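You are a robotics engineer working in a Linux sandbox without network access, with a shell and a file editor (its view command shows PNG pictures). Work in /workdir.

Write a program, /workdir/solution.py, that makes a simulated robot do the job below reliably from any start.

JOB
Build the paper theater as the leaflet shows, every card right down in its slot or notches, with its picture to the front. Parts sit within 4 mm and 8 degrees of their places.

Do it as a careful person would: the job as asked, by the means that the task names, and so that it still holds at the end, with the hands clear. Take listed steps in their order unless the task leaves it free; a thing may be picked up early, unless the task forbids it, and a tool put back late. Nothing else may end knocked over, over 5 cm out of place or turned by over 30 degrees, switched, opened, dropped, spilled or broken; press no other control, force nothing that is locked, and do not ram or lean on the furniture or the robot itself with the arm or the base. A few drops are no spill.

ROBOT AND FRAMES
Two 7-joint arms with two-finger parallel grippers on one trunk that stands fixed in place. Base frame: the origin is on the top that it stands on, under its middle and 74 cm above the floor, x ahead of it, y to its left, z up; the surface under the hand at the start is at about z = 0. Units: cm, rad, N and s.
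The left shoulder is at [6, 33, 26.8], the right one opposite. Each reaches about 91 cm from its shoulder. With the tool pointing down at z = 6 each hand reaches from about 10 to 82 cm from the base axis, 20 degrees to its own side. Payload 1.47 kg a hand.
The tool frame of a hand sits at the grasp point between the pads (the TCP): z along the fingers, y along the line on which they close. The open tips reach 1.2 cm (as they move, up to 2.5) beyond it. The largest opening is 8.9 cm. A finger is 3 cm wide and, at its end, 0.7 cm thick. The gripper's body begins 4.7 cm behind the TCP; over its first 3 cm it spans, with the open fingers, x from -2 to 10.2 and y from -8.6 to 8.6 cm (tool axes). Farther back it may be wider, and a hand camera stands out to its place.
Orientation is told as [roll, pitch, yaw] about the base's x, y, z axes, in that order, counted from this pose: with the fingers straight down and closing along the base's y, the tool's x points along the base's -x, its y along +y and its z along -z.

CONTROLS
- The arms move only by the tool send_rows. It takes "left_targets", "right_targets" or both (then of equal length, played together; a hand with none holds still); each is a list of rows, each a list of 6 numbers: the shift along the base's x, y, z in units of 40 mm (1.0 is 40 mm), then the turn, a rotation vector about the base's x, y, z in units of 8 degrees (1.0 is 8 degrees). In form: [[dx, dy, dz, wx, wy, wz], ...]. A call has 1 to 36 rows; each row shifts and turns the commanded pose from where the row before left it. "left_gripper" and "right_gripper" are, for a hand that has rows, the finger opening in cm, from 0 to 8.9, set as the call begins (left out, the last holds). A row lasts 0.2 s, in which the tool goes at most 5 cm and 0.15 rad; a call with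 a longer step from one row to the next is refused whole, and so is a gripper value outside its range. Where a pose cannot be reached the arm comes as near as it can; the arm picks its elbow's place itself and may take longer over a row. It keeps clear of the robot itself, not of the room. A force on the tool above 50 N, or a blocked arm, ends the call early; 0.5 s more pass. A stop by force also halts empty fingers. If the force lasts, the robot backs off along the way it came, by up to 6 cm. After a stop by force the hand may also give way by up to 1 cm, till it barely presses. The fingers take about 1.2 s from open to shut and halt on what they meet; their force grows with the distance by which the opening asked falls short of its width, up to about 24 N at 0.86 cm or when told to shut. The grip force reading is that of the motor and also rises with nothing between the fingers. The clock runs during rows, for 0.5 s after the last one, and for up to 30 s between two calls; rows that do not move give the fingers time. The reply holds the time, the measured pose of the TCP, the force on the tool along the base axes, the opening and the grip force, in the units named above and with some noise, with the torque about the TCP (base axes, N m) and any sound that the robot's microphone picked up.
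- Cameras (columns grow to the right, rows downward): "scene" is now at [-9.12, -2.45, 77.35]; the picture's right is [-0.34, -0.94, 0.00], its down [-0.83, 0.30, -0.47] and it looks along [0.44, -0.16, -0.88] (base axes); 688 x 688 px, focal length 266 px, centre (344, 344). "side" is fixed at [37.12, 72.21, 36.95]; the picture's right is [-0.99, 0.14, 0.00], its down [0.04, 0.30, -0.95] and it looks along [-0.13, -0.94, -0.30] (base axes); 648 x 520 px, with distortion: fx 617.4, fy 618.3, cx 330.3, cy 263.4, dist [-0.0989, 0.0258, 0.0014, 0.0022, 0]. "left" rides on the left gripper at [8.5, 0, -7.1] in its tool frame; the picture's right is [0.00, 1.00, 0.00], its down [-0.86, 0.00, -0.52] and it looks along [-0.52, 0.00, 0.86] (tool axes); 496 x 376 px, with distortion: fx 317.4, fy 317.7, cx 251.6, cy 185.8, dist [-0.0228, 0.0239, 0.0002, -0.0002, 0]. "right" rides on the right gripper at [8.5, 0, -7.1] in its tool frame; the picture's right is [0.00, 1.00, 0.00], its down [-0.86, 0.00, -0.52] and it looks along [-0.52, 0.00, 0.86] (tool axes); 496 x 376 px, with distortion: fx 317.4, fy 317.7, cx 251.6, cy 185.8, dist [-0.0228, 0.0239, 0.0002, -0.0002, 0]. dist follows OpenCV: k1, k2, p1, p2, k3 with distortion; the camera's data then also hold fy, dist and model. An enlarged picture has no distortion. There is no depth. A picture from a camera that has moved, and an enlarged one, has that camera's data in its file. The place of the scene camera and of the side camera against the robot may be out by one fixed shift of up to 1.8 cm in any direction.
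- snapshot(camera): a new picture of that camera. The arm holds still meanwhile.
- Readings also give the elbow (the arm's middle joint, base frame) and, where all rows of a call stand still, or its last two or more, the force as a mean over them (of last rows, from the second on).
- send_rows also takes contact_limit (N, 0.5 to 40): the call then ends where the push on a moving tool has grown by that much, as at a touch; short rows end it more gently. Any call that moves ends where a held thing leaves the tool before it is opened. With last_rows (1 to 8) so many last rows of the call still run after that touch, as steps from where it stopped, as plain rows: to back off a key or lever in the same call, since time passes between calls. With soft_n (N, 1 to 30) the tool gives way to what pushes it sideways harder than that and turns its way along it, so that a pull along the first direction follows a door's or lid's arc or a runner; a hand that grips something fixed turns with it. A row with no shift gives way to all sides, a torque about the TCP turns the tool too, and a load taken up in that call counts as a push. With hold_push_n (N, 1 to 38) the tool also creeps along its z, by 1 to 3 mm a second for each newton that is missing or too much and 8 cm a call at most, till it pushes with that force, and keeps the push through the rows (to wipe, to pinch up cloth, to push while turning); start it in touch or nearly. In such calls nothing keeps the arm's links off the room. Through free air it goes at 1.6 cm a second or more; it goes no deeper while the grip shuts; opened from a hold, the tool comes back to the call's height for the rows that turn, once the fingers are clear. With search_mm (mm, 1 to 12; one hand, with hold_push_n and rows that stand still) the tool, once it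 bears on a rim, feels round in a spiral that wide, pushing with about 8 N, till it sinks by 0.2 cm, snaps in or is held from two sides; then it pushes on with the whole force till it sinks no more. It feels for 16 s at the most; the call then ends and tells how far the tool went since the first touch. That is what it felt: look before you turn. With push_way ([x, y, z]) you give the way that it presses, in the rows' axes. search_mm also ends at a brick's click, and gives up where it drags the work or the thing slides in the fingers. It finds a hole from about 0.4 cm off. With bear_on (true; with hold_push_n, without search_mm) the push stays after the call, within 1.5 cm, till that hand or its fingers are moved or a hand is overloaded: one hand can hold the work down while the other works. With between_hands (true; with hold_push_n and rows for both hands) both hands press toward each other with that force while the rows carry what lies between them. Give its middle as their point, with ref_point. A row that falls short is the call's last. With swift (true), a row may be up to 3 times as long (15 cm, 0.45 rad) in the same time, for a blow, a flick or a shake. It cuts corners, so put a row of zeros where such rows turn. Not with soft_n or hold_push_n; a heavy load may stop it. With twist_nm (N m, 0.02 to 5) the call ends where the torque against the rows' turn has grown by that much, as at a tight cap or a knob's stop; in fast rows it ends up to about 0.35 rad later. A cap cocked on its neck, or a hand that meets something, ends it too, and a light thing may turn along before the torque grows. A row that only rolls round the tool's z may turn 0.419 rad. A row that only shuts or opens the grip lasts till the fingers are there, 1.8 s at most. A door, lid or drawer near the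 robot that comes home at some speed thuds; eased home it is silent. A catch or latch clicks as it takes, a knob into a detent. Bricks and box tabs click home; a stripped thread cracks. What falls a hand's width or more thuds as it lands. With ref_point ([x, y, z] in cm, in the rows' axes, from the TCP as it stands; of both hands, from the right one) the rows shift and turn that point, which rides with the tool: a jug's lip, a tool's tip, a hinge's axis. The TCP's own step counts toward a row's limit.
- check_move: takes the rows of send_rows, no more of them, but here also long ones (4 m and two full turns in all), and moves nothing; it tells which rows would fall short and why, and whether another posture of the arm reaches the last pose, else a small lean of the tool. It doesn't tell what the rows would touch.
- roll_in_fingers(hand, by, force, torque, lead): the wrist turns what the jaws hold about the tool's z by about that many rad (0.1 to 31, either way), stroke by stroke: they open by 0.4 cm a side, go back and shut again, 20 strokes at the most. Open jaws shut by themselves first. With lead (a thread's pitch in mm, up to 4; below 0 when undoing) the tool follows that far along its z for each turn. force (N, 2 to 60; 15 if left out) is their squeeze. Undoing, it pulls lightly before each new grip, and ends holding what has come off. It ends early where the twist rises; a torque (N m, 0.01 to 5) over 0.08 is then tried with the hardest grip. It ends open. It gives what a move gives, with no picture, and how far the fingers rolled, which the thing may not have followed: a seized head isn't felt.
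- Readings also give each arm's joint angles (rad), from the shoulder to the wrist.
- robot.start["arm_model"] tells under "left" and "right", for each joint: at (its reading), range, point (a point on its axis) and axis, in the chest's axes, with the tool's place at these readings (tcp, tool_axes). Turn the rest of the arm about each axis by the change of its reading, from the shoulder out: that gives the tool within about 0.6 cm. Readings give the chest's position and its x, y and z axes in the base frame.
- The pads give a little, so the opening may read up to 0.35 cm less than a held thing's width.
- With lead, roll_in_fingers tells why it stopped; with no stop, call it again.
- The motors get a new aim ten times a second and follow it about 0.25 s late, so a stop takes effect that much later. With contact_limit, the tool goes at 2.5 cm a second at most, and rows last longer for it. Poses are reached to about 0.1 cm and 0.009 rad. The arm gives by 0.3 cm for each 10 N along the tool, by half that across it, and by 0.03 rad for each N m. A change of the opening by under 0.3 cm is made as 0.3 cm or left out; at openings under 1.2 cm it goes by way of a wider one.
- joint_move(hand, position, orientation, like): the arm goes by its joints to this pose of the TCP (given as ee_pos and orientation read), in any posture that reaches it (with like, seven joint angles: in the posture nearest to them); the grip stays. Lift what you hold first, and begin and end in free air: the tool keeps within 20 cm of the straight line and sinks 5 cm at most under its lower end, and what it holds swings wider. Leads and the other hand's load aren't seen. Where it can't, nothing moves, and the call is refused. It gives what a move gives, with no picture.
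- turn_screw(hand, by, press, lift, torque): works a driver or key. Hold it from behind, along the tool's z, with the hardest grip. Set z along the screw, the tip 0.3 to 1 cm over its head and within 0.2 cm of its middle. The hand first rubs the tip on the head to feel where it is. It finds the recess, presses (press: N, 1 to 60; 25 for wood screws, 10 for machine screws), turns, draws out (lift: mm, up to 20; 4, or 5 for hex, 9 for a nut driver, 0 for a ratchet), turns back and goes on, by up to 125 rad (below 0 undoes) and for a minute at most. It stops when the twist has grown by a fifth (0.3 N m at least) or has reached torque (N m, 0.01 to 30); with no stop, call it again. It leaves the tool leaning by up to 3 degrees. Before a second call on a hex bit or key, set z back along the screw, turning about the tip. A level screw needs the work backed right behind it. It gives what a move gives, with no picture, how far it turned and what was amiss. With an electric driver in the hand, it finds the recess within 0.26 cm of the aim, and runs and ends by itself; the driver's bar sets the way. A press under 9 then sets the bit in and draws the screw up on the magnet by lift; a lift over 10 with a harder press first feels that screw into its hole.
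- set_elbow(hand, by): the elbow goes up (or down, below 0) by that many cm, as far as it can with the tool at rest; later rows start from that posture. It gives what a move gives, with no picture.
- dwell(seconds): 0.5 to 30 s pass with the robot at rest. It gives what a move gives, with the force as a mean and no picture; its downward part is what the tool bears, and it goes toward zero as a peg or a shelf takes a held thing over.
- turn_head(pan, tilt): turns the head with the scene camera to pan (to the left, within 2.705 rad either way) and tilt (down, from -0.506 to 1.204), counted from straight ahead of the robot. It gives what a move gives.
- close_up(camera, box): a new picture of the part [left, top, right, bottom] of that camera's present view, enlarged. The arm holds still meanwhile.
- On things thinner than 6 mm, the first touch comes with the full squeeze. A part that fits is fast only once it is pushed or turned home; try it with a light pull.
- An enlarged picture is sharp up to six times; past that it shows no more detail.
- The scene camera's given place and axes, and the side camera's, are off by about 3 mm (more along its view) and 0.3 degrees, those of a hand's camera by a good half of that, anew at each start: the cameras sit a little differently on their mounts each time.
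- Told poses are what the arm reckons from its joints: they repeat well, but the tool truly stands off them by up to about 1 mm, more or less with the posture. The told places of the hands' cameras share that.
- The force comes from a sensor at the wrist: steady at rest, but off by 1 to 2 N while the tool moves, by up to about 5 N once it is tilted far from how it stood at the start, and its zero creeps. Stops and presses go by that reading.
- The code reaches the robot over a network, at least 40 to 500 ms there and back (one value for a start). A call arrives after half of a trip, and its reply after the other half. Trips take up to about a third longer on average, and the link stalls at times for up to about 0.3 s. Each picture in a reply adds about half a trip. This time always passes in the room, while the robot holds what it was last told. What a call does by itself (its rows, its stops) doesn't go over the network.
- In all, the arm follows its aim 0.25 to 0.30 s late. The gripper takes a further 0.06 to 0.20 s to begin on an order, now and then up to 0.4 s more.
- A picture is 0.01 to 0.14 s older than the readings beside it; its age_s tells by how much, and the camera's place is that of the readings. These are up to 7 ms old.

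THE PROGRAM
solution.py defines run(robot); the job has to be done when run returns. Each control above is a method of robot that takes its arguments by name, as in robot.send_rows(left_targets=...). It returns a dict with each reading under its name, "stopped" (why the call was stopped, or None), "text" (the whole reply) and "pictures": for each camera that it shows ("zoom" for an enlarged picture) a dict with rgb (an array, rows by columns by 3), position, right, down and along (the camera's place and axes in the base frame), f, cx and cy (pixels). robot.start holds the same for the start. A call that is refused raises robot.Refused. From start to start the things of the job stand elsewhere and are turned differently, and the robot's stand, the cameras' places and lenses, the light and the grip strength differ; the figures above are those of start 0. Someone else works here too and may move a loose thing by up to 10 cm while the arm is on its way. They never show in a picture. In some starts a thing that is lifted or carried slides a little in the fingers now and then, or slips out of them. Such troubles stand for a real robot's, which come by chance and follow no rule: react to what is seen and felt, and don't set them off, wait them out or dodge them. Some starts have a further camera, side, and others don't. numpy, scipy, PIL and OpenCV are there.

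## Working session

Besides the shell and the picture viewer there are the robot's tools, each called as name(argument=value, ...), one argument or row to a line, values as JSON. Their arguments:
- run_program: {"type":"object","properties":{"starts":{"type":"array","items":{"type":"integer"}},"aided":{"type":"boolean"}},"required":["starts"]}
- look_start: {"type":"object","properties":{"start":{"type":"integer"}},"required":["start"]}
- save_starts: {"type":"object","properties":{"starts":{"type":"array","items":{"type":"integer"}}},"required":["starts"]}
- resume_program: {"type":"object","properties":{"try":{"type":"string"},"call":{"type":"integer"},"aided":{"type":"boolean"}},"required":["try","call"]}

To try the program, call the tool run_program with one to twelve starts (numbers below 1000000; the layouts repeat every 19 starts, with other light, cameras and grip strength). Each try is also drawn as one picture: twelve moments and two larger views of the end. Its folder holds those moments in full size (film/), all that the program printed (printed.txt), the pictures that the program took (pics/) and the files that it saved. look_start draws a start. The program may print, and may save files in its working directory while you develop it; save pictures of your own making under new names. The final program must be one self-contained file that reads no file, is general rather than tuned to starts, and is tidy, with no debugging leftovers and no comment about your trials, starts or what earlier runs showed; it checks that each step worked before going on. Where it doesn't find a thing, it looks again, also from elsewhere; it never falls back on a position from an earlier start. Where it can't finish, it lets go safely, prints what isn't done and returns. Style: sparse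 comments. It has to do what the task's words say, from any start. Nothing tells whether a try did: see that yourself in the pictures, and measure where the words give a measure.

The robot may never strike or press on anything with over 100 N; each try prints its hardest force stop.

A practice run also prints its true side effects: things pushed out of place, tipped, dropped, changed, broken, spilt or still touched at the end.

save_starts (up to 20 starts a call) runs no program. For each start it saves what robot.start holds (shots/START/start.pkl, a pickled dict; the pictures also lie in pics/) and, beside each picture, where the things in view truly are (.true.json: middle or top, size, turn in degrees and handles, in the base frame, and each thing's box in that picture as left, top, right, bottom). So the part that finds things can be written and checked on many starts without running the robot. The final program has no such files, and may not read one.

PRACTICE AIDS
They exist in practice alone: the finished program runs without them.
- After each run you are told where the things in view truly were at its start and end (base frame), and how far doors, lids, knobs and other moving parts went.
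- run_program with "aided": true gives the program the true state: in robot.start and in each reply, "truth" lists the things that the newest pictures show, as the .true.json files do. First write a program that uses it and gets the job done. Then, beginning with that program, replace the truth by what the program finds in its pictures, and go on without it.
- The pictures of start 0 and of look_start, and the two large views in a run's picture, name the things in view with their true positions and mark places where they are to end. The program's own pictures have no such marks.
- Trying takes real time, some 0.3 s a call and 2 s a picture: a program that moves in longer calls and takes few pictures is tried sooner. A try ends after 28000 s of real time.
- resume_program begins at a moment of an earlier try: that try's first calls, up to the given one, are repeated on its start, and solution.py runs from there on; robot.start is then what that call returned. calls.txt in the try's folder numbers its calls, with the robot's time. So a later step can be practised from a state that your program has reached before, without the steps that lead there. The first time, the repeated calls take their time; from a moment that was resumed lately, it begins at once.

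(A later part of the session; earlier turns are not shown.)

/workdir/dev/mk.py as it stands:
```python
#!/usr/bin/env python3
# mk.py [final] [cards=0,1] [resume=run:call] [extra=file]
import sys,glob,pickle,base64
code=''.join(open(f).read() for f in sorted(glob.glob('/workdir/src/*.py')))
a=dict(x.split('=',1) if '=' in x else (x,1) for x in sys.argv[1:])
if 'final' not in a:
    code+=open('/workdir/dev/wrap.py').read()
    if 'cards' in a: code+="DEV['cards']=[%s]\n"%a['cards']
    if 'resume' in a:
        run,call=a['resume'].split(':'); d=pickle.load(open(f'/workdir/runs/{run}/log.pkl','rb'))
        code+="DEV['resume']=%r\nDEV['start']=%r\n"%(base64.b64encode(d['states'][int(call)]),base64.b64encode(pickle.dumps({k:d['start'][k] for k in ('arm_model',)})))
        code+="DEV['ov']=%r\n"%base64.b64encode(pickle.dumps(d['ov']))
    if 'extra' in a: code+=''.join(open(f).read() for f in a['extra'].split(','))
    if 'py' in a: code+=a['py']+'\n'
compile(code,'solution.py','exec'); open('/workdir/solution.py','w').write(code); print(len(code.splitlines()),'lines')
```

```bash
cd /workdir; cat src/b_arm.py
```

```text
# ---------------------------------------------------------------- the arms

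TOOL_DOWN = np.diag([-1.0, 1, -1, 1])
TIP = 2.45

# Spheres (link, x, y, z, radius) round the right arm stretched upward, from its shoulder.
LINK_SPHERES = np.array([
    (0, 0, 0, -23, 5.5), (0, 0, 0, -17, 4.8), (0, 0, 0, -11, 4.8), (1, 0, 0, -5, 4.8), (1, 0, 0, 0, 5.3),
    (2, 0, 7, 0, 4.8), (2, 0, 7, 5.5, 4.6), (2, 0, 6.5, 11, 4.6), (2, 0, 0, 12, 4.8), (2, 0, 0, 17, 4.6),
    (3, 0, 0, 22, 4.8), (3, 2, 2, 26, 5), (3, 5.2, 2, 29.3, 5.2),
    (4, 5.2, -6.5, 29.3, 4.8), (4, -2.5, -6, 36.5, 4.8), (4, -2.5, 0, 37, 4.8), (4, -2.5, 0, 42.5, 4.6),
    (4, -2.5, 0, 48, 4.4), (5, -2.5, -1, 53, 4.2), (5, -2.5, -4, 58.5, 3.8), (5, -2.5, -3.5, 63.5, 4.2),
    (6, -2.5, 2, 63.5, 4.2), (6, -6.5, 1, 63.5, 4.2), (6, -10.1, 0, 62, 4.2), (6, -10.1, 0, 68, 4.2)])
HAND_SPHERES = np.array([
    (0, 0, -16, 4.3), (0, 2, -12, 3.6), (0, -2, -12, 3.6), (0, 2.6, -7, 3.1), (0, -2.6, -7, 3.1),
    (0, 4.5, -4.2, 1.6), (0, -4.5, -4.2, 1.6), (0, 0, -2.5, 2.7), (0, 0, 0.8, 2),
    (9.3, 0, -8.2, 2.2), (6, 0, -10.8, 1.5), (-4.4, 0, -10, 2.5)])
MAST_SPHERES = np.array([(0, 0, 3.5, 5.5), (0, 0, 10.5, 3.5), (4, 0, 10.5, 2.4), (6, 1.2, 10.5, 1.5),
                         (6, -1.2, 10.5, 1.5), (-12, 0, 78, 9)]
                        + [(3.2 - 0.29 * z, 0, z, 2.8) for z in range(15, 72, 4)])


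def other_hand(hand):
    return HANDS[1 - HANDS.index(hand)]


def hand_boxes(opening):
    """Boxes (x, x, y, y, z, z) round the gripper, in the tool frame."""
    gap = opening / 2
    sided = [(1.55, 0, 0.72, -1.6, TIP), (0.8, 0.7, 1.4, -1.9, 1.55), (1.4, 0.3, 1.7, -2.2, -1.6),
             (0.9, 1.2, 2.3, -2.8, -2.1), (1.4, 0.3, 2.0, -4.7, -2.2), (0.9, 1.8, 3.0, -4.2, -2.8),
             (0.65, 2.8, 5.25, -6, -3.45)]
    boxes = [(-x, x, *sorted((side * (gap + inner), side * (gap + outer))), back, front)
             for x, inner, outer, back, front in sided for side in (-1, 1)]
    return np.array(boxes + [(-2.2, 2.2, -5.1, 5.1, -5.7, -4.7), (-2.7, 2.7, -5.1, 5.1, -10, -5.7),
                             (-3.7, 3.7, -4.9, 4.9, -19, -10),
                             (-5.8, -3, -2, 2, -11.9, -8.2), (7.6, 11, -1.3, 1.3, -9.9, -6.5),
                             (3, 9, -0.6, 0.6, -12.8, -9)])


def knuckles(opening):
    return np.array([(0, side * (opening / 2 + 5.25), -4.7) for side in (-1, 1)])


def box_distance(boxes, points):
    """The least distance from any of the points to any of the boxes; below 0 inside."""
    out = np.maximum(boxes[:, 0::2] - points[:, None], points[:, None] - boxes[:, 1::2])
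    return (norm(np.maximum(out, 0)) + np.minimum(out.max(-1), 0)).min(initial=99.0)


def sphere_gap(a, b):
    """For each posture, the least gap between two sets of spheres (x, y, z, radius)."""
    p, q = a[..., :3], b[..., :3]
    distance = np.sqrt(np.abs((p * p).sum(-1)[..., None] + (q * q).sum(-1)[..., None, :] - 2 * p @ q.swapaxes(-1, -2)))
    return (distance - a[..., :, None, 3] - b[..., None, :, 3]).min((-1, -2))


class Kinematics:
    """One arm's joints, for many postures at a time."""

    def __init__(self, name, start):
        model = start["arm_model"][name]
        chest = shift(*start["chest position"])
        chest[:3, :3] = np.array(start["chest axes"]).T
        self.side = 1 if name == "left" else -1
        self.low, self.high = np.array(model["range"]).T
        points, axes, undo = [], [], chest
        for point, axis, angle in zip(np.array(model["point"]), np.array(model["axis"]), model["at"]):
            axis = axis / norm(axis)
            points.append(apply(undo, point))
            axes.append(undo[:3, :3] @ axis)
            undo = undo @ shift(*point) @ turn(*(-angle * axis)) @ shift(*-point)
        self.points, self.axes = np.array(points), np.array(axes)
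        self.skews = np.cross(np.eye(3), self.axes[:, None])
        tool = shift(*model["tcp"]) @ turn(*rotvec(np.array(model["tool_axes"]).T))
        self.tool = undo @ tool
        self.links = np.r_[LINK_SPHERES[:, 0].astype(int), [7] * len(HAND_SPHERES)]
        self.centres = np.vstack([self.points[0] + LINK_SPHERES[:, 1:4] * (1, -self.side, 1),
                                  apply(self.tool, HAND_SPHERES[:, :3])])
        self.radii = np.r_[LINK_SPHERES[:, 4], HAND_SPHERES[:, 3]]

    def frames(self, q):
        sin, cos = np.sin(q)[..., None, None], np.cos(q)[..., None, None]
        steps = np.tile(np.eye(4), (len(q), 7, 1, 1))
        steps[..., :3, :3] += sin * self.skews + (1 - cos) * (self.skews @ self.skews)
        steps[..., :3, 3] = self.points - (steps[..., :3, :3] @ self.points[..., None])[..., 0]
        frames = [np.tile(np.eye(4), (len(q), 1, 1))]
        for joint in range(7):
            frames.append(frames[-1] @ steps[:, joint])
        return np.stack(frames, 1)

    def tool_poses(self, q):
        return self.frames(q)[:, 7] @ self.tool

    def spheres(self, q):
        frames = self.frames(q)[:, self.links]
        centres = (frames[..., :3, :3] @ self.centres[..., None])[..., 0] + frames[..., :3, 3]
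        return np.concatenate([centres, np.broadcast_to(self.radii[:, None], (*centres.shape[:2], 1))], -1)

    def solve(self, q, pose, rounds, free=False):
        """Least-motion postures for a tool pose, which of them reach it, and how nimble they are."""
        for _ in range(rounds + 1):
            frames = self.frames(q)
            tool = frames[:, 7] @ self.tool
            error = np.hstack([(pose[:3, 3] - tool[:, :3, 3]) / 30,
                               rotvec(pose[:3, :3] @ tool[:, :3, :3].transpose(0, 2, 1))])
            axes = (frames[:, :7, :3, :3] @ self.axes[..., None])[..., 0]
            points = (frames[:, :7, :3, :3] @ self.points[..., None])[..., 0] + frames[:, :7, :3, 3]
            jacobian = np.concatenate([np.cross(axes, tool[:, None, :3, 3] - points) / 30, axes], -1)
            square = jacobian.transpose(0, 2, 1) @ jacobian
            step = (jacobian @ np.linalg.solve(square + 1e-3 * np.eye(6), error[..., None]))[..., 0]
            q = q + step * np.minimum(1, 0.6 / (np.abs(step).max(1, keepdims=True) + 1e-9))
            if free:
                q[:, 0::2] = wrap(q[:, 0::2])
            q = np.clip(q, self.low + 0.02, self.high - 0.02)
        return q, norm(error) < 0.003, np.sqrt(np.abs(np.linalg.eigvalsh(square)[:, 0]))

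    def seeds(self, pose):
        reach = pose[:3, 3] - 25 * pose[:3, 2] - self.points[0]
        bearing = -self.side * math.atan2(reach[1], reach[0])
        usual = [(wrap(bearing + swing), lean, -swing, 2.2, twist, 1.2)
                 for swing in np.linspace(-1.6, 1.6, 9) for lean, twist in ((-0.6, -0.3 * swing), (0.3, 0))]
        return np.array([(*seed, roll) for seed in usual for roll in (-1.5, 1.5)])

    def joint_room(self, q):
        return np.minimum(q - self.low, self.high - q).min(-1)


def short_of(value, wanted):
    return np.maximum(wanted - value, 0)


Station = namedtuple("Station", "cost low posture")
Landing = namedtuple("Landing", "cost berth release station")
Plan = namedtuple("Plan", "cost hand hold pick landing")
CRUISE = 19.5
WALL = 62
TOO_COSTLY = 40
DETOUR = 9
DEEPEST_TOUCH = -0.25
PARKED = np.array([-1.25, -0.55, 0, 1.95, 0, 1.74, 0])
RELEASE_OPENING = 0.8
WIDE_OPEN = 8.8


def by_cost(option):
    return option.cost


def pick_opening(card):
    """Wide enough for a card that leans in its holder."""
    return 0.95 + 0.07 * card.height


def holding(grip, flip):
    """The card's pose in the frame of a tool that has this grip."""
    return inverse(shift(grip.u, 0, grip.z) @ turn(y=grip.lean) @ turn(z=flip) @ TOOL_DOWN @ shift(z=-TIP))


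class Planner:
    """Chooses hands, grips and postures that keep clear of the robot and of what stands about."""

    def __init__(self, start, base, cards):
        self.arms = {hand: Kinematics(hand, start) for hand in HANDS}
        self.base, self.cards = base, cards
        self.random = np.random.default_rng(0)
        self.fixed = {hand: np.vstack([MAST_SPHERES, self.arms[other_hand(hand)].spheres(PARKED[None])[0] + (0, 0, 0, 2.2)])
                      for hand in HANDS}

    def leaflet_gap(self, spheres):
        """The leaflet leans back from somewhere behind the base."""
        base = self.base
        foot = 43.0
        if base.pose is not None:
            foot = max(foot, base.pose[0, 3] + np.abs(base.pose[0, :2]) @ base.half_size + 1)
        x, z, radius = spheres[..., 0], spheres[..., 2], spheres[..., 3]
        return (np.maximum(0.81 * (foot - x) + 0.59 * z, z - 27) - radius).min(-1)

    def gaps(self, hand, q, carried=None, terrain=None):
        """The gaps of the arm and its load to the robot itself, to the room and to the table."""
        arm = self.arms[hand]
        spheres, links = arm.spheres(q), arm.links
        if carried is not None:
            tools = arm.tool_poses(q)
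            load = carried @ tools[:, :3, :3].transpose(0, 2, 1) + tools[:, None, :3, 3]
            spheres = np.concatenate([spheres, np.pad(load, ((0, 0), (0, 0), (0, 1)))], 1)
            links = np.r_[links, [7] * len(carried)]
        body = np.minimum.reduce([sphere_gap(spheres[:, links >= 5], spheres[:, links <= 2]) - 1.3,
                                  sphere_gap(spheres[:, links == 7], spheres[:, (links == 3) | (links == 4)]),
                                  sphere_gap(spheres[:, links >= 2], self.fixed[hand])])
        bottoms, wrist = spheres[..., 2] - spheres[..., 3], (links >= 3) & (links <= 6)
        if terrain:
            room = (bottoms - terrain.around(spheres))[:, wrist].min(1)
        else:
            room = np.minimum(self.leaflet_gap(spheres), bottoms[:, wrist].min(1) - 15)
        return body, np.minimum(room, (WALL - spheres[..., 0] - spheres[..., 3]).min(1)), bottoms[:, links == 7].min(1)

    def lacks(self, hand, paths, carried):
        """How much the three gaps fall short along paths of postures."""
        q = np.linspace(paths[:, :-1], paths[:, 1:], 12, axis=2)
        gaps = np.transpose(self.gaps(hand, q.reshape(-1, 7), carried))
        return short_of(gaps, (2, 1, 18)).reshape(len(paths), -1, 3)

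    def detour(self, hand, straight, carried, allowed):
        """Bends a path by random changes of its inner postures, till it is clear."""
        arm, paths = self.arms[hand], straight[None]
        for spread in [0.5, 0.25, 0.1] + [1.2, 1.2, 0.6, 0.3, 0.15, 0.1] * 8:
            tries = paths[self.random.integers(len(paths), size=60)] if spread < 1 else np.tile(straight, (120, 1, 1))
            changes = self.random.normal(size=(len(tries), 2, 7)) + 1.5 * self.random.normal(size=(len(tries), 1, 7))
            changes *= self.random.random((len(tries), 1, 7)) < 0.5
            tries[:, 1:3] += spread * changes * (0.3, 0.5, 0.5, 0.5, 0.6, 0.6, 1.2)
            paths = np.vstack([paths, np.clip(tries, arm.low + 0.03, arm.high - 0.03)])
            lack = self.lacks(hand, paths, carried)
            costs = 4 * lack.sum(2).mean(1) + 2 * lack.max(1).sum(1) + norm(np.diff(paths, axis=1)).sum(1)
            order = np.argsort(costs + 3 * (lack > allowed).any((1, 2)))
            paths = paths[order[:8]]
            if spread == 0.1 and (lack[order[0]] <= allowed).all():
                break
        return paths[0]

    def route(self, hand, start, goal, carried):
        """Postures through which the arm swings to a goal, clear of the robot and above all that stands about."""
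        path = np.linspace(start, goal, 4)
        lack = self.lacks(hand, path[None], carried)[0]
        allowed = np.maximum(lack[0], lack[-1]) + 0.5
        path = path[[0, -1]] if (lack < np.minimum(allowed, (2, 9, 9))).all() else self.detour(hand, path, carried, allowed)
        for a, b in zip(path, path[1:]):
            first, middle, last = self.arms[hand].tool_poses(np.linspace(a, b, 3))[:, :3, 3]
            yield from np.linspace(a, b, 2 + int(math.sqrt(norm(middle - (first + last) / 2) / 16)))[1:]

    def station(self, hand, low, rise=0.0, terrain=None, onward=(), carried=None):
        """The best posture from which the tool goes straight down to a pose, and on through others."""
        arm = self.arms[hand]
        lowest, reached, _ = arm.solve(arm.seeds(low), low, 18, free=True)
        cost = np.zeros(reached.sum())
        for poses in (onward, [shift(z=height) @ low for height in np.linspace(0, rise, 1 + math.ceil(rise / 5))]):
            q = lowest[reached]
            for pose in poses:
                if not (cost < 99).any():
                    return Station(99, low, None)
                q, there, nimble = arm.solve(q, pose, 3)
                body, room, _ = self.gaps(hand, q, carried, terrain)
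                cost = np.maximum(cost, 99 * (~there | (body < 0) | (np.abs(q[:, 4]) > 2))
                                  + 0.6 * short_of(body, 4) ** 2 + 0.6 * short_of(room, 2) ** 2
                                  + 150 * short_of(arm.joint_room(q), 0.25) ** 2 + 200 * short_of(nimble, 0.2) ** 2
                                  + 0.15 * (q[:, 2] ** 2 + q[:, 4] ** 2))
        return Station(cost.min(), low, q[cost.argmin()])

    def best_station(self, hand, poses):
        station = min((self.station(hand, pose) for pose in poses), key=by_cost)
        if station.cost > TOO_COSTLY:
            raise OutOfReach(f"the {hand} hand does not reach a place to look from")
        return station

    def show_stations(self, hand, load):
        """Stations in front of the boards at which either face of a held card is turned to the head camera."""
        side = self.arms[hand].side
        place = shift(15, 9 * side, 29) @ turn(z=deg(20) * side) @ turn(y=deg(30)) @ shift(z=short_of(11.5, load[:, 2].max()))
        stations = [self.station(hand, place @ turn(z=yaw) @ TOOL_DOWN) for yaw in (np.pi / 2, -np.pi / 2)]
        return [station for station in stations if station.cost < TOO_COSTLY]

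    def view_station(self, hand, target, bearing):
        """A station from which a hand's camera looks at a point, slanting down along about this bearing."""
        best = Station(8, None, None)
        for cost, swerve, slant in ((0, 0, 15), (1, 25, 15), (1, -25, 15), (1.5, 0, 0), (3, 40, 10), (3, -40, 10)):
            pose = shift(*target) @ turn(z=bearing + deg(swerve)) @ turn(y=-deg(slant)) @ TOOL_DOWN @ shift(4.5, 0, -22.5)
            if cost < best.cost and pose[0, 3] > 6:
                station = self.station(hand, shift(z=short_of(pose[2, 3], CRUISE + 2)) @ pose, carried=knuckles(WIDE_OPEN))
                best = min(best, station._replace(cost=station.cost + cost), key=by_cost)
        return best

    def card_gap(self, tool, opening, skip):
        """The gap of the gripper to the standing cards on its way down to a pose."""
        points = np.vstack([apply(card.berth.pose, card.points) for card in self.cards if card.berth and card is not skip])
        points = points[norm(points[:, :2] - tool[:2, 3]) < 20]
        boxes = hand_boxes(opening)
        return min(box_distance(boxes, apply(inverse(shift(z=up) @ tool), points))
                   for up in (0, 1, 2.5, 5, 8)) - HALF_THICK

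    def card_station(self, card, hand, hold, pose, opening, wanted_gap, limit=TOO_COSTLY):
        """The station above the tool's pose for a card's pose; hold is the card's pose in the tool frame."""
        tool = pose @ inverse(hold)
        crowding = 20 * short_of(self.card_gap(tool, opening, card), wanted_gap) ** 2
        if crowding > limit:
            return Station(99, tool, None)
        station = self.station(hand, tool, max(CRUISE - pose[2, 3], 9))
        return station._replace(cost=station.cost + crowding)

    def landing(self, card, hand, hold, seats, rests, limit=TOO_COSTLY):
        """The best berth for a card held so: a seat, or else a rest in a holder, where it can be taken anew."""
        best = Landing(limit, None, None, None)
        choices = ([(0, seat, release) for seat in seats for release in card.releases]
                   + [(DETOUR, rest, np.eye(4)) for rest in rests])
        for cost, berth, release in choices:
            pose = berth.pose @ release
            lowest = min(apply(pose @ inverse(hold), corners(box))[:, 2].min() for box in hand_boxes(RELEASE_OPENING))
            gap = self.card_gap(pose @ inverse(hold), RELEASE_OPENING, card)
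            if cost < best.cost and lowest > berth.board.top + 0.05 and gap > DEEPEST_TOUCH:
                station = self.card_station(card, hand, hold, pose, RELEASE_OPENING, 0.3, best.cost - cost)
                best = min(best, Landing(cost + station.cost + release[2, 3], berth, release, station), key=by_cost)
        return best

    def press_plan(self, card, joints):
        """The hand, the card's pose in its frame and the station for pressing on a card's highest point."""
        options = []
        for hand in HANDS:
            for yaw in np.radians([0, 90, 180, 270]):
                hold = inverse(shift(card.crown, 0, card.height) @ turn(z=yaw) @ TOOL_DOWN @ shift(z=-TIP))
                station = self.card_station(card, hand, hold, card.berth.pose, 0, 0.5)
                if station.cost < TOO_COSTLY:
                    options.append((station.cost + 0.3 * norm(station.posture - joints[hand]), hand, hold, station))
        if not options:
            raise Trouble("no hand reaches the card's top")
        return min(options, key=lambda option: option[0])[1:]

    def plan(self, card, failed):
        """The best way to take a card from its holder; ways like those that have failed count as worse."""
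        places = [card.berth.pose[:3, 3], self.base.pose[:3, 3]]
        rests = [rest for rest in card.rests[::2] if rest.board is not card.berth.board]
        options = []
        for hand in HANDS:
            far = sum(short_of(55, norm(place - self.arms[hand].points[0])) for place in places)
            for grip in card.grips:
                for flip in (0, np.pi):
                    hold = holding(grip, flip)
                    doubt = sum(2 + 6 * np.allclose(plan.hold, hold) for plan in failed if plan.hand == hand)
                    camera_above = hold[0, 2] > -0.1
                    if camera_above:
                        options.append((0.03 * far + grip.cost + doubt, hand, hold))
        best = Plan(TOO_COSTLY, *[None] * 4)
        for cost, hand, hold in sorted(options, key=lambda option: option[0]):
            if cost + 0.3 >= best.cost:
                break
            pick = self.card_station(card, hand, hold, card.berth.pose, pick_opening(card), 0.5, best.cost - cost)
            cost += pick.cost
            if cost < best.cost:
                landing = self.landing(card, hand, hold, card.seats, rests, best.cost - cost)
                if landing.berth:
                    best = Plan(cost + landing.cost, hand, hold, pick, landing)
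        if best.hand is None:
            raise Trouble("no hand reaches both the card and its place")
        return best
```

```bash
cd /workdir; export OMP_NUM_THREADS=1 OPENBLAS_NUM_THREADS=1; cp -r src bak/src_v10; python3 dev/mk.py; df -h . | tail -1; du -sh runs; cat src/c_vision.py
```

```text
2585 lines
/dev/vda        252G  3.7G   78G   5% /
2.1G	runs


# ---------------------------------------------------------------- pictures

WOOD = np.array([2.5, -1.5, -0.25], np.float32)
PALE = np.array([1.3, 0.3, 0.3], np.float32)
MOUTH = 0.195
CARD_PLANE = turn(x=np.pi / 2)


class View:
    """A picture, its camera, and the parts of it that known things hide."""

    def __init__(self, picture):
        self.rgb = picture["rgb"].astype(np.float32)
        self.pose = np.eye(4)
        self.pose[:3] = np.column_stack([picture[key] for key in ("right", "down", "along", "position")])
        self.focal = np.array([picture["f"], picture.get("fy", picture["f"])])
        self.centre = np.array([picture["cx"], picture["cy"]]) - 0.5
        self.lens = picture.get("dist", np.zeros(5))
        self.clear = np.pad(np.ones(np.subtract(self.rgb.shape[:2], 4), np.uint8), 2)

    def project(self, points):
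        local = apply(inverse(self.pose), points)
        flat = np.clip(local[..., :2] / np.maximum(local[..., 2:], 0.1), -4, 4)
        k1, k2, p1, p2, _ = self.lens
        square = (flat ** 2).sum(-1, keepdims=True)
        bent = flat * (1 + k1 * square + k2 * square ** 2 + 2 * (flat @ (p2, p1))[..., None]) + square * (p2, p1)
        return bent * self.focal + self.centre

    def sample(self, points):
        """The colours at a grid of points, and which of them are in plain sight."""
        pixels = self.project(points).astype(np.float32)
        return (cv2.remap(self.rgb, pixels, None, cv2.INTER_LINEAR),
                cv2.remap(self.clear, pixels, None, cv2.INTER_NEAREST) > 0)

    def eye(self, pose):
        """The camera's place in another frame."""
        return apply(inverse(pose), self.pose[:3, 3])

    def pixel(self, pose):
        return norm(self.eye(pose)) / self.focal[0]

    def behind(self, solids):
        """This view without the parts that convex solids hide."""
        view = copy.copy(self)
        view.clear = self.clear.copy()
        if len(solids):
            for pixels in np.clip(self.project(np.array(solids)), -3000, 3000).astype(np.int32):
                hull = cv2.convexHull(pixels)
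                cv2.fillConvexPoly(view.clear, hull, 0)
                cv2.polylines(view.clear, [hull], True, 0, 4)
        return view


def hand_solids(tool, opening, count=None):
    return [apply(tool, corners(box)) for box in hand_boxes(opening)[:count]]


def card_solids(card, pose, floor=0.0, lean=0.02):
    """Convex pieces that cover a card above a height, with room for a slight lean."""
    solids = np.array([corners((a, b, -1, 1, max(low, floor), high)) for a, b, low, high in card.strips if high > floor])
    solids[..., 1] *= HALF_THICK + lean * solids[..., 2]
    return list(apply(pose, solids))


def tint_share(view, card, pose):
    """How much of a card's face shows the card's main hue, and how much of the face is in sight."""
    colours, clear = view.sample(apply(pose, card.inside[card.inside[:, 2] > 0.3 * card.height])[None])
    hue, saturation, _ = cv2.cvtColor(colours / 255, cv2.COLOR_RGB2HSV)[0].T
    alike = (np.abs(wrap(np.radians(hue - card.hue))) < deg(22)) & (saturation > 0.15)
    return (alike & clear[0]).sum() / (clear.sum() + 1), clear.mean()


def shows_a_picture(view, card, pose):
    """Whether the face turned to the camera is many-coloured; the backs are plain."""
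    face = upright(np.stack(np.meshgrid(np.arange(200) / 10 - 10, np.arange(150) / 10), -1),
                   math.copysign(HALF_THICK, view.eye(pose)[1]))
    colours, clear = view.sample(apply(pose, face))
    inner = cv2.erode(card.mask * clear, np.ones((5, 5)), borderValue=0) > 0
    if inner.sum() < 100:
        return None
    off = np.log(colours[inner] + 8)
    off -= np.median(off, axis=0)
    return bool(np.percentile(norm(off - off.mean(1, keepdims=True)), 93) > 0.105)


Edges = namedtuple("Edges", "points normals")
Fit = namedtuple("Fit", "pose quality count")


def flat_edges(loops, z, step, margin=0.0):
    points, normals = outline_samples(loops, step, margin)
    return Edges(np.insert(points, 2, z, axis=1), np.insert(normals, 2, 0, axis=1))


def joined(parts):
    return Edges(*(np.vstack(column) for column in zip(*parts)))


def chosen(edges, which):
    return Edges(edges.points[which], edges.normals[which])


def facing(edges, eye):
    """How squarely the side faces at these edges are turned to the eye."""
    sight = eye - edges.points
    return (sight * edges.normals).sum(1) / norm(sight)


def board_edges(board, eye):
    """A board's outline and its slots' rims; the normals point away from the wood."""
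    a, b = board.half_size
    outline = flat_edges([[(-a, -b), (a, -b), (a, b), (-a, b)]], board.top, 0.6, 0.8)
    side_shows = facing(outline, eye)
    outline.points[side_shows > 0.3, 2] = 0
    outline = chosen(outline, (side_shows < 0.03) | (side_shows > 0.3))
    rims = [[(u - half + 0.07, v - MOUTH), (u - half + 0.07, v + MOUTH),
             (u + half - 0.07, v + MOUTH), (u + half - 0.07, v - MOUTH)] for u, v, half in board.slots]
    return joined([outline, flat_edges(rims, board.top, 0.7, 0.15)])


def rim_edges(cards):
    """Both sides of the top rims of those cards that make up the theater's frame."""
    parts = []
    for card, local in cards:
        if local[2, 3] + card.height > 13:
            points = outline_samples(card.loops, 0.5, 0.3)[0]
            top = points[points[:, 1] > card.height - 0.01]
            parts += [Edges(apply(local, upright(top, side * HALF_THICK)), np.tile(side * local[:3, 1], (len(top), 1)))
                      for side in (-1, 1)]
    return joined(parts)


def card_edges(card, eye):
    """A card's outline in its own plane: that of the near face, and of the far one where it shows."""
    edges = flat_edges(card.loops, math.copysign(HALF_THICK, eye[2]), 0.08 * math.sqrt(card.half_width + card.height), 0.06)
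    far = chosen(edges, facing(edges, eye) > 0.35)
    return joined([edges, Edges(far.points * (1, 1, -1), far.normals)])


def edge_strength(view, pose, edges, offsets, inside, blur=1.0):
    """How sharply the colour changes at offsets along the normals; inside is the colour that must fall."""
    points = apply(pose, edges.points[:, None] + offsets[:, None] * edges.normals[:, None])
    along = (np.cross(edges.normals, (0, 0, 0.08)) @ pose[:3, :3].T)[:, None]
    colours, clear = view.sample(points)
    colours = (colours + view.sample(points + along)[0] + view.sample(points - along)[0]) / 3
    pixel = view.pixel(pose) / (offsets[1] - offsets[0])
    width = max(0.7 * pixel, blur)
    slope = gaussian_filter1d(colours, width, axis=1, order=1, mode="nearest") * math.hypot(width, pixel)
    level = (colours[clear].mean() if clear.any() else 0) + 30
    return (norm(slope) if inside is None else -slope @ inside) / (0.06 * level) * clear, clear


def levers(edges, eye):
    """How far each edge seems to move along its normal for small shifts and turns of its frame."""
    sight = eye - edges.points
    normals = edges.normals.copy()
    normals[:, 2] = -(normals * sight).sum(1) / sight[:, 2]
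    return np.hstack([normals, np.cross(edges.points, normals)])


def vote(view, pose, edges, inside, reach, swing):
    """The pose, within a reach and a swing in the edges' plane, at which most of them show."""
    lever = levers(edges, view.eye(pose))[:, [0, 1, 5]]
    arm = np.abs(lever[:, 2]).max()
    grain = max(reach, swing * arm / 1.5) / 12
    count = math.ceil((1.5 * reach + swing * arm) / (grain / 2)) + 2
    strength, clear = edge_strength(view, pose, edges, np.arange(-count, count + 1) * grain / 2, inside, 1.5)
    strength = maximum_filter1d(np.tanh(strength / 2.5), 3, axis=1)
    strength = np.where(clear, strength, strength[clear].mean() if clear.any() else 0)
    spans = [np.linspace(-span, span, 1 + 2 * math.ceil(span * scale / grain))
             for span, scale in ((reach, 1), (reach, 1), (swing, arm))]
    moves = np.stack(np.meshgrid(*spans), -1).reshape(-1, 3)
    places = np.rint(moves @ lever.T / (grain / 2)).astype(int) + count
    scores = strength[np.arange(len(lever)), places].sum(1) - norm(moves * (1, 1, arm)) / reach
    return pose @ planar(*moves[scores.argmax()])


def nearest_edges(view, pose, edges, inside, reach):
    """The edges in sight, how far off their places they show, and which of them show at all."""
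    offsets = np.linspace(-1.25 * reach, 1.25 * reach, 41)
    strength, clear = edge_strength(view, pose, edges, offsets, inside)
    seen = clear.all(1)
    strength = strength[seen]
    peaks = (strength[:, 1:-1] > strength[:, :-2]) & (strength[:, 1:-1] >= strength[:, 2:])
    best = (peaks * strength[:, 1:-1] * short_of((offsets[1:-1] / (1.3 * reach)) ** 2, 1)).argmax(1)
    rows = np.arange(len(best))
    before, at, after = (strength[rows, best + k] for k in range(3))
    between = np.clip(0.5 * (before - after) / np.minimum(before - 2 * at + after, -1e-6), -0.5, 0.5)
    off = offsets[best + 1] + between * (offsets[1] - offsets[0])
    return chosen(edges, seen), off, peaks[rows, best] & (at > 0.45) & (np.abs(off) < reach)


def robust_solve(lever, off, scale, prior, so_far):
    """Least squares in which outliers count for little and the whole move is pulled toward zero."""
    move = np.zeros(lever.shape[1])
    pull = 1 / np.square(prior)
    for _ in range(6):
        weights = 1 / (scale ** 2 + (off - lever @ move) ** 2)
        move = np.linalg.solve((lever.T * weights) @ lever + np.diag(pull), lever.T @ (weights * off) - pull * so_far)
    return move


def refine(view, pose, edges, inside, prior):
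    """Fits edges closely; the quality is the share of those in sight that show at their places."""
    slack = 0.1 + 0.5 * view.pixel(pose)
    total = np.zeros(6)
    for reach in (2.2 * slack, 1.6 * slack, 1.4 * slack):
        seen, off, shows = nearest_edges(view, pose, edges, inside, reach)
        lever = levers(seen, view.eye(pose))
        move = robust_solve(lever[shows], off[shows], 0.4 * reach, prior, total)
        total += move
        pose = pose @ nudge(move)
    good = shows & (np.abs(off - lever @ move) < slack)
    across = np.abs(seen.normals[:, 0]) > 0.7
    return Fit(pose, min((good[part].sum() + 2) / (part.sum() + 2) for part in (across, ~across)), good.sum())


def without_cards(view, board, pose, cards):
    return view.behind([solid for card, local in cards for solid in card_solids(card, pose @ local, board.top - local[2, 3])])


def fit_board(view, board, pose, cards, reach):
    """Fits a board near a pose; cards are (card, pose on the board) for those that stand on it."""
    def model(at):
        # With both rails on, the frame hides the base and is fitted in its stead.
        if sum(local[2, 3] > board.top for _, local in cards) > 1:
            return view, at, rim_edges(cards), PALE
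        return without_cards(view, board, at, cards), at, board_edges(board, view.eye(at)), WOOD

    def fit_from(at, span):
        while span > 0.3:
            at = vote(*model(at), span, span / 14)
            span /= 4
        return refine(*model(at), (0.1, 0.1, 0.5 if from_head else 0.001 * eye[2], 1e-4, 1e-4, 0.01))

    eye = view.eye(pose)
    from_head = eye[2] > 60
    heights = (0, -1.2, 1.2) if from_head and reach else (0,)
    return max((fit_from(pose @ shift(*height * eye / eye[2]), reach) for height in heights), key=lambda fit: fit.quality)


def fit_card(view, card, pose, reach, swing):
    """Fits a card's outline in the plane in which it is expected."""
    middle = shift(y=card.height / 2)
    plane = pose @ CARD_PLANE
    edges = card_edges(card, view.eye(plane))
    about_middle = edges._replace(points=edges.points - middle[:3, 3])
    while reach > 0.2:
        plane = vote(view, plane @ middle, about_middle, None, reach, swing) @ inverse(middle)
        reach, swing = reach / 3.5, swing / 3.5
    fit = refine(view, plane, edges, None, (0.3, 0.3, 1, 1e-4, 1e-4, 0.05))
    sight = view.eye(fit.pose @ middle)
    onto_plane = shift(*-(inverse(plane) @ fit.pose)[2, 3] * sight / sight[2])
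    return fit._replace(pose=fit.pose @ onto_plane @ inverse(CARD_PLANE))


def held_guesses(view, card, tool, count):
    """Poses between the pads, turned by any angle, at which much of a card's outline shows."""
    cell, half = 0.15, 200
    grid = np.stack(np.meshgrid(*[np.arange(-half, half + 1) * cell] * 2), -1)
    colours, clear = view.sample(apply(tool, upright(grid)))
    along_z, along_x = np.gradient(np.log(cv2.GaussianBlur(colours, (0, 0), 0.8) + 15), axis=(0, 1))
    slopes = (along_x + 1j * along_z) ** 2
    field = (slopes.sum(-1) / (np.abs(slopes).sum(-1) + 0.004) * ~grown(~clear, 3)).ravel()
    rim, outward = (spread_over(column, 100) for column in outline_samples(card.loops, 0.1))
    pads = upright(np.mgrid[-card.half_width - 2:card.half_width + 2:0.2, -2:card.height + 2:0.2].reshape(2, -1).T)
    scores, poses = [], []
    for angle in np.arange(0, 2 * np.pi, 0.25 / norm(card.points - card.centre).max()):
        rim_cells, pad_cells = (np.rint(apply(turn(y=angle), points) / cell).astype(int) @ (1, 0, len(grid))
                                for points in (upright(rim), pads))
        ways = apply(turn(y=angle), upright(outward)) @ (1, 0, -1j)
        matches = (field[rim_cells - pad_cells[:, None] + field.size // 2] @ ways ** 2).real
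        scores.append(matches.max())
        poses.append(tool @ turn(y=angle) @ shift(*-pads[matches.argmax()]))
    peaks = np.where(scores == maximum_filter1d(scores, 7, mode="wrap"), scores, 0)
    return [poses[best] for best in np.argsort(-peaks)[:count]]


def fit_held(view, card, tool, hold):
    """Fits a held card, which may have slid or hang by its very rim; a fallen one may face the other way."""
    def rank(fit):
        agrees = not card.facing_known and shows_a_picture(view, card, fit.pose) == (view.eye(fit.pose)[1] < 0)
        return fit.quality + 1.5 * fit.count / max(other.count + 1 for other in fits) + 0.4 * agrees

    fits = [fit_card(view, card, tool @ hold, 0.7, 0.08)]
    if fits[0].quality < 0.9 or not card.facing_known:
        for flip in [np.pi * (hold[1, 1] < 0)] if card.facing_known else (0, np.pi):
            fits += [fit_card(view, card, guess, 0.5, 0.05) for guess in held_guesses(view, card, tool @ turn(z=flip), 3)]
    if max(fits, key=rank).quality < 0.76:
        for sag in np.copysign((0.1, 0.2), tool[2, 1]):
            hinge = tool @ shift(z=TIP) @ turn(x=sag) @ shift(z=-TIP) @ inverse(tool)
            fit = fit_card(view, card, hinge @ tool @ hold, 1, 0.15)
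            fits.append(fit._replace(pose=inverse(hinge) @ fit.pose))
    return max(fits, key=rank)


def fit_finger(view, tool):
    """The pose of a tool, shut on a card, at which its nearer finger shows."""
    back = tool @ shift(-0.025, math.copysign(0.87, view.eye(tool)[1]), TIP - 0.055) @ CARD_PLANE
    outline = flat_edges([[(-1.55, -3.7), (1.55, -3.7), (1.55, 0), (-1.55, 0)]], 0, 0.15, 0.35)
    edges = chosen(outline, outline.normals[:, 1] > -0.5)
    own_colour = np.median(view.sample(apply(back, edges.points[None] / 2 - (0, 1, 0)))[0][0], axis=0)
    view = copy.copy(view)
    view.rgb = np.dstack([100 * np.tanh(norm(np.log((view.rgb + 15) / (own_colour + 15))) / 0.7)] * 3)
    likeness = -np.ones(3) / 3
    fit = refine(view, vote(view, back, edges, 0.3 * likeness, 0.7, 0), edges, likeness, (0.3, 0.3, 1e-4, 1e-4, 1e-4, 1e-4))
    return fit.pose @ inverse(back) @ tool if fit.quality > 0.65 else tool


def camera_fix(views, board, pose):
    """From views of a bare board all round: the camera's error on its mount, the board's pose, the scatter."""
    fix, total = np.eye(4), np.zeros(12)
    prior = np.repeat([0.25, 0.003, 1, 1e-4], 3)
    prior[8], prior[11] = 1e-3, 0.1
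    for reach in (0.9, 0.5, 0.3, 0.2, 0.2):
        rows, offs, seen_count = [], [], 0
        for told in views:
            view = copy.copy(told)
            view.pose = told.pose @ fix
            seen, off, shows = nearest_edges(view, pose, board_edges(board, view.eye(pose)), WOOD, reach)
            lever = levers(seen, view.eye(pose))[shows]
            to_camera = inverse(view.pose) @ pose
            normals = lever[:, :3] @ to_camera[:3, :3].T
            rows.append(np.hstack([-normals, -np.cross(apply(to_camera, seen.points[shows]), normals), lever]))
            offs.append(off[shows])
            seen_count += len(off)
        rows, offs = np.vstack(rows), np.concatenate(offs)
        move = robust_solve(rows, offs, 0.4 * reach, prior, total)
        total += move
        fix, pose = fix @ nudge(move[:6]), pose @ nudge(move[6:])
    good = np.abs(offs - rows @ move) < 0.12
    return fix, Fit(levelled(pose), good.sum() / (seen_count + 1), good.sum())


def woodiness(view, points):
    """From -1 to 1, how much a grid of points shows the colour of wood; 0 where they are hidden."""
    colours, clear = view.sample(points)
    red, blue = colours[..., 0], colours[..., 2]
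    return (np.clip(((red - blue) / (red + blue + 5) - 0.14) / 0.06, -1, 1) * clear).astype(np.float32)


def is_a_slot_off(view, board, pose, cards):
    """Whether the wood goes on beyond the front or the back of a board at this pose."""
    view, (a, b) = without_cards(view, board, pose, cards), board.half_size
    strips = [[[(u, v, z) for u in np.linspace(1 - a, a - 1, 20)] for z in (0, board.top)] for v in (-b - 1.3, b + 1.3)]
    return any(woodiness(view, apply(pose, strip)).min(0).mean() > 0.6 for strip in strips)


def board_guesses(view, board, middle, span, count):
    """Poses round a middle at which a patch of wood of a board's size shows."""
    cell, half = 0.5, 30
    x, y = (centre + np.arange(-extent, extent + cell, cell) for centre, extent in zip(middle, np.add(span, half * cell)))
    wood = woodiness(view, np.stack(np.broadcast_arrays(x[None], y[:, None], board.top), -1))
    grid = np.stack(np.meshgrid(*[np.arange(-half, half + 1) * cell] * 2), -1)
    yaws = np.radians(np.arange(0, 180, 5))
    scores = []
    for yaw in yaws:
        out = (np.abs(grid @ turn(z=yaw)[:2, :2]) - board.half_size).max(-1)
        template = 0.3 * (out < 0) + 0.7 * ((out < 0) & (out > -2)) - 1.0 * ((out > 0) & (out < 2))
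        scores.append(cv2.matchTemplate(wood, (template / np.abs(template).sum()).astype(np.float32), cv2.TM_CCORR))
    scores = np.array(scores)
    for _ in range(count):
        k, row, column = np.unravel_index(scores.argmax(), scores.shape)
        if scores[k, row, column] < 0.2:
            return
        yield planar(x[column + half], y[row + half], yaws[k])
        scores[np.abs(wrap(2 * (yaws - yaws[k]))) < 1.2, max(row - 12, 0):row + 13, max(column - 12, 0):column + 13] = -1
```

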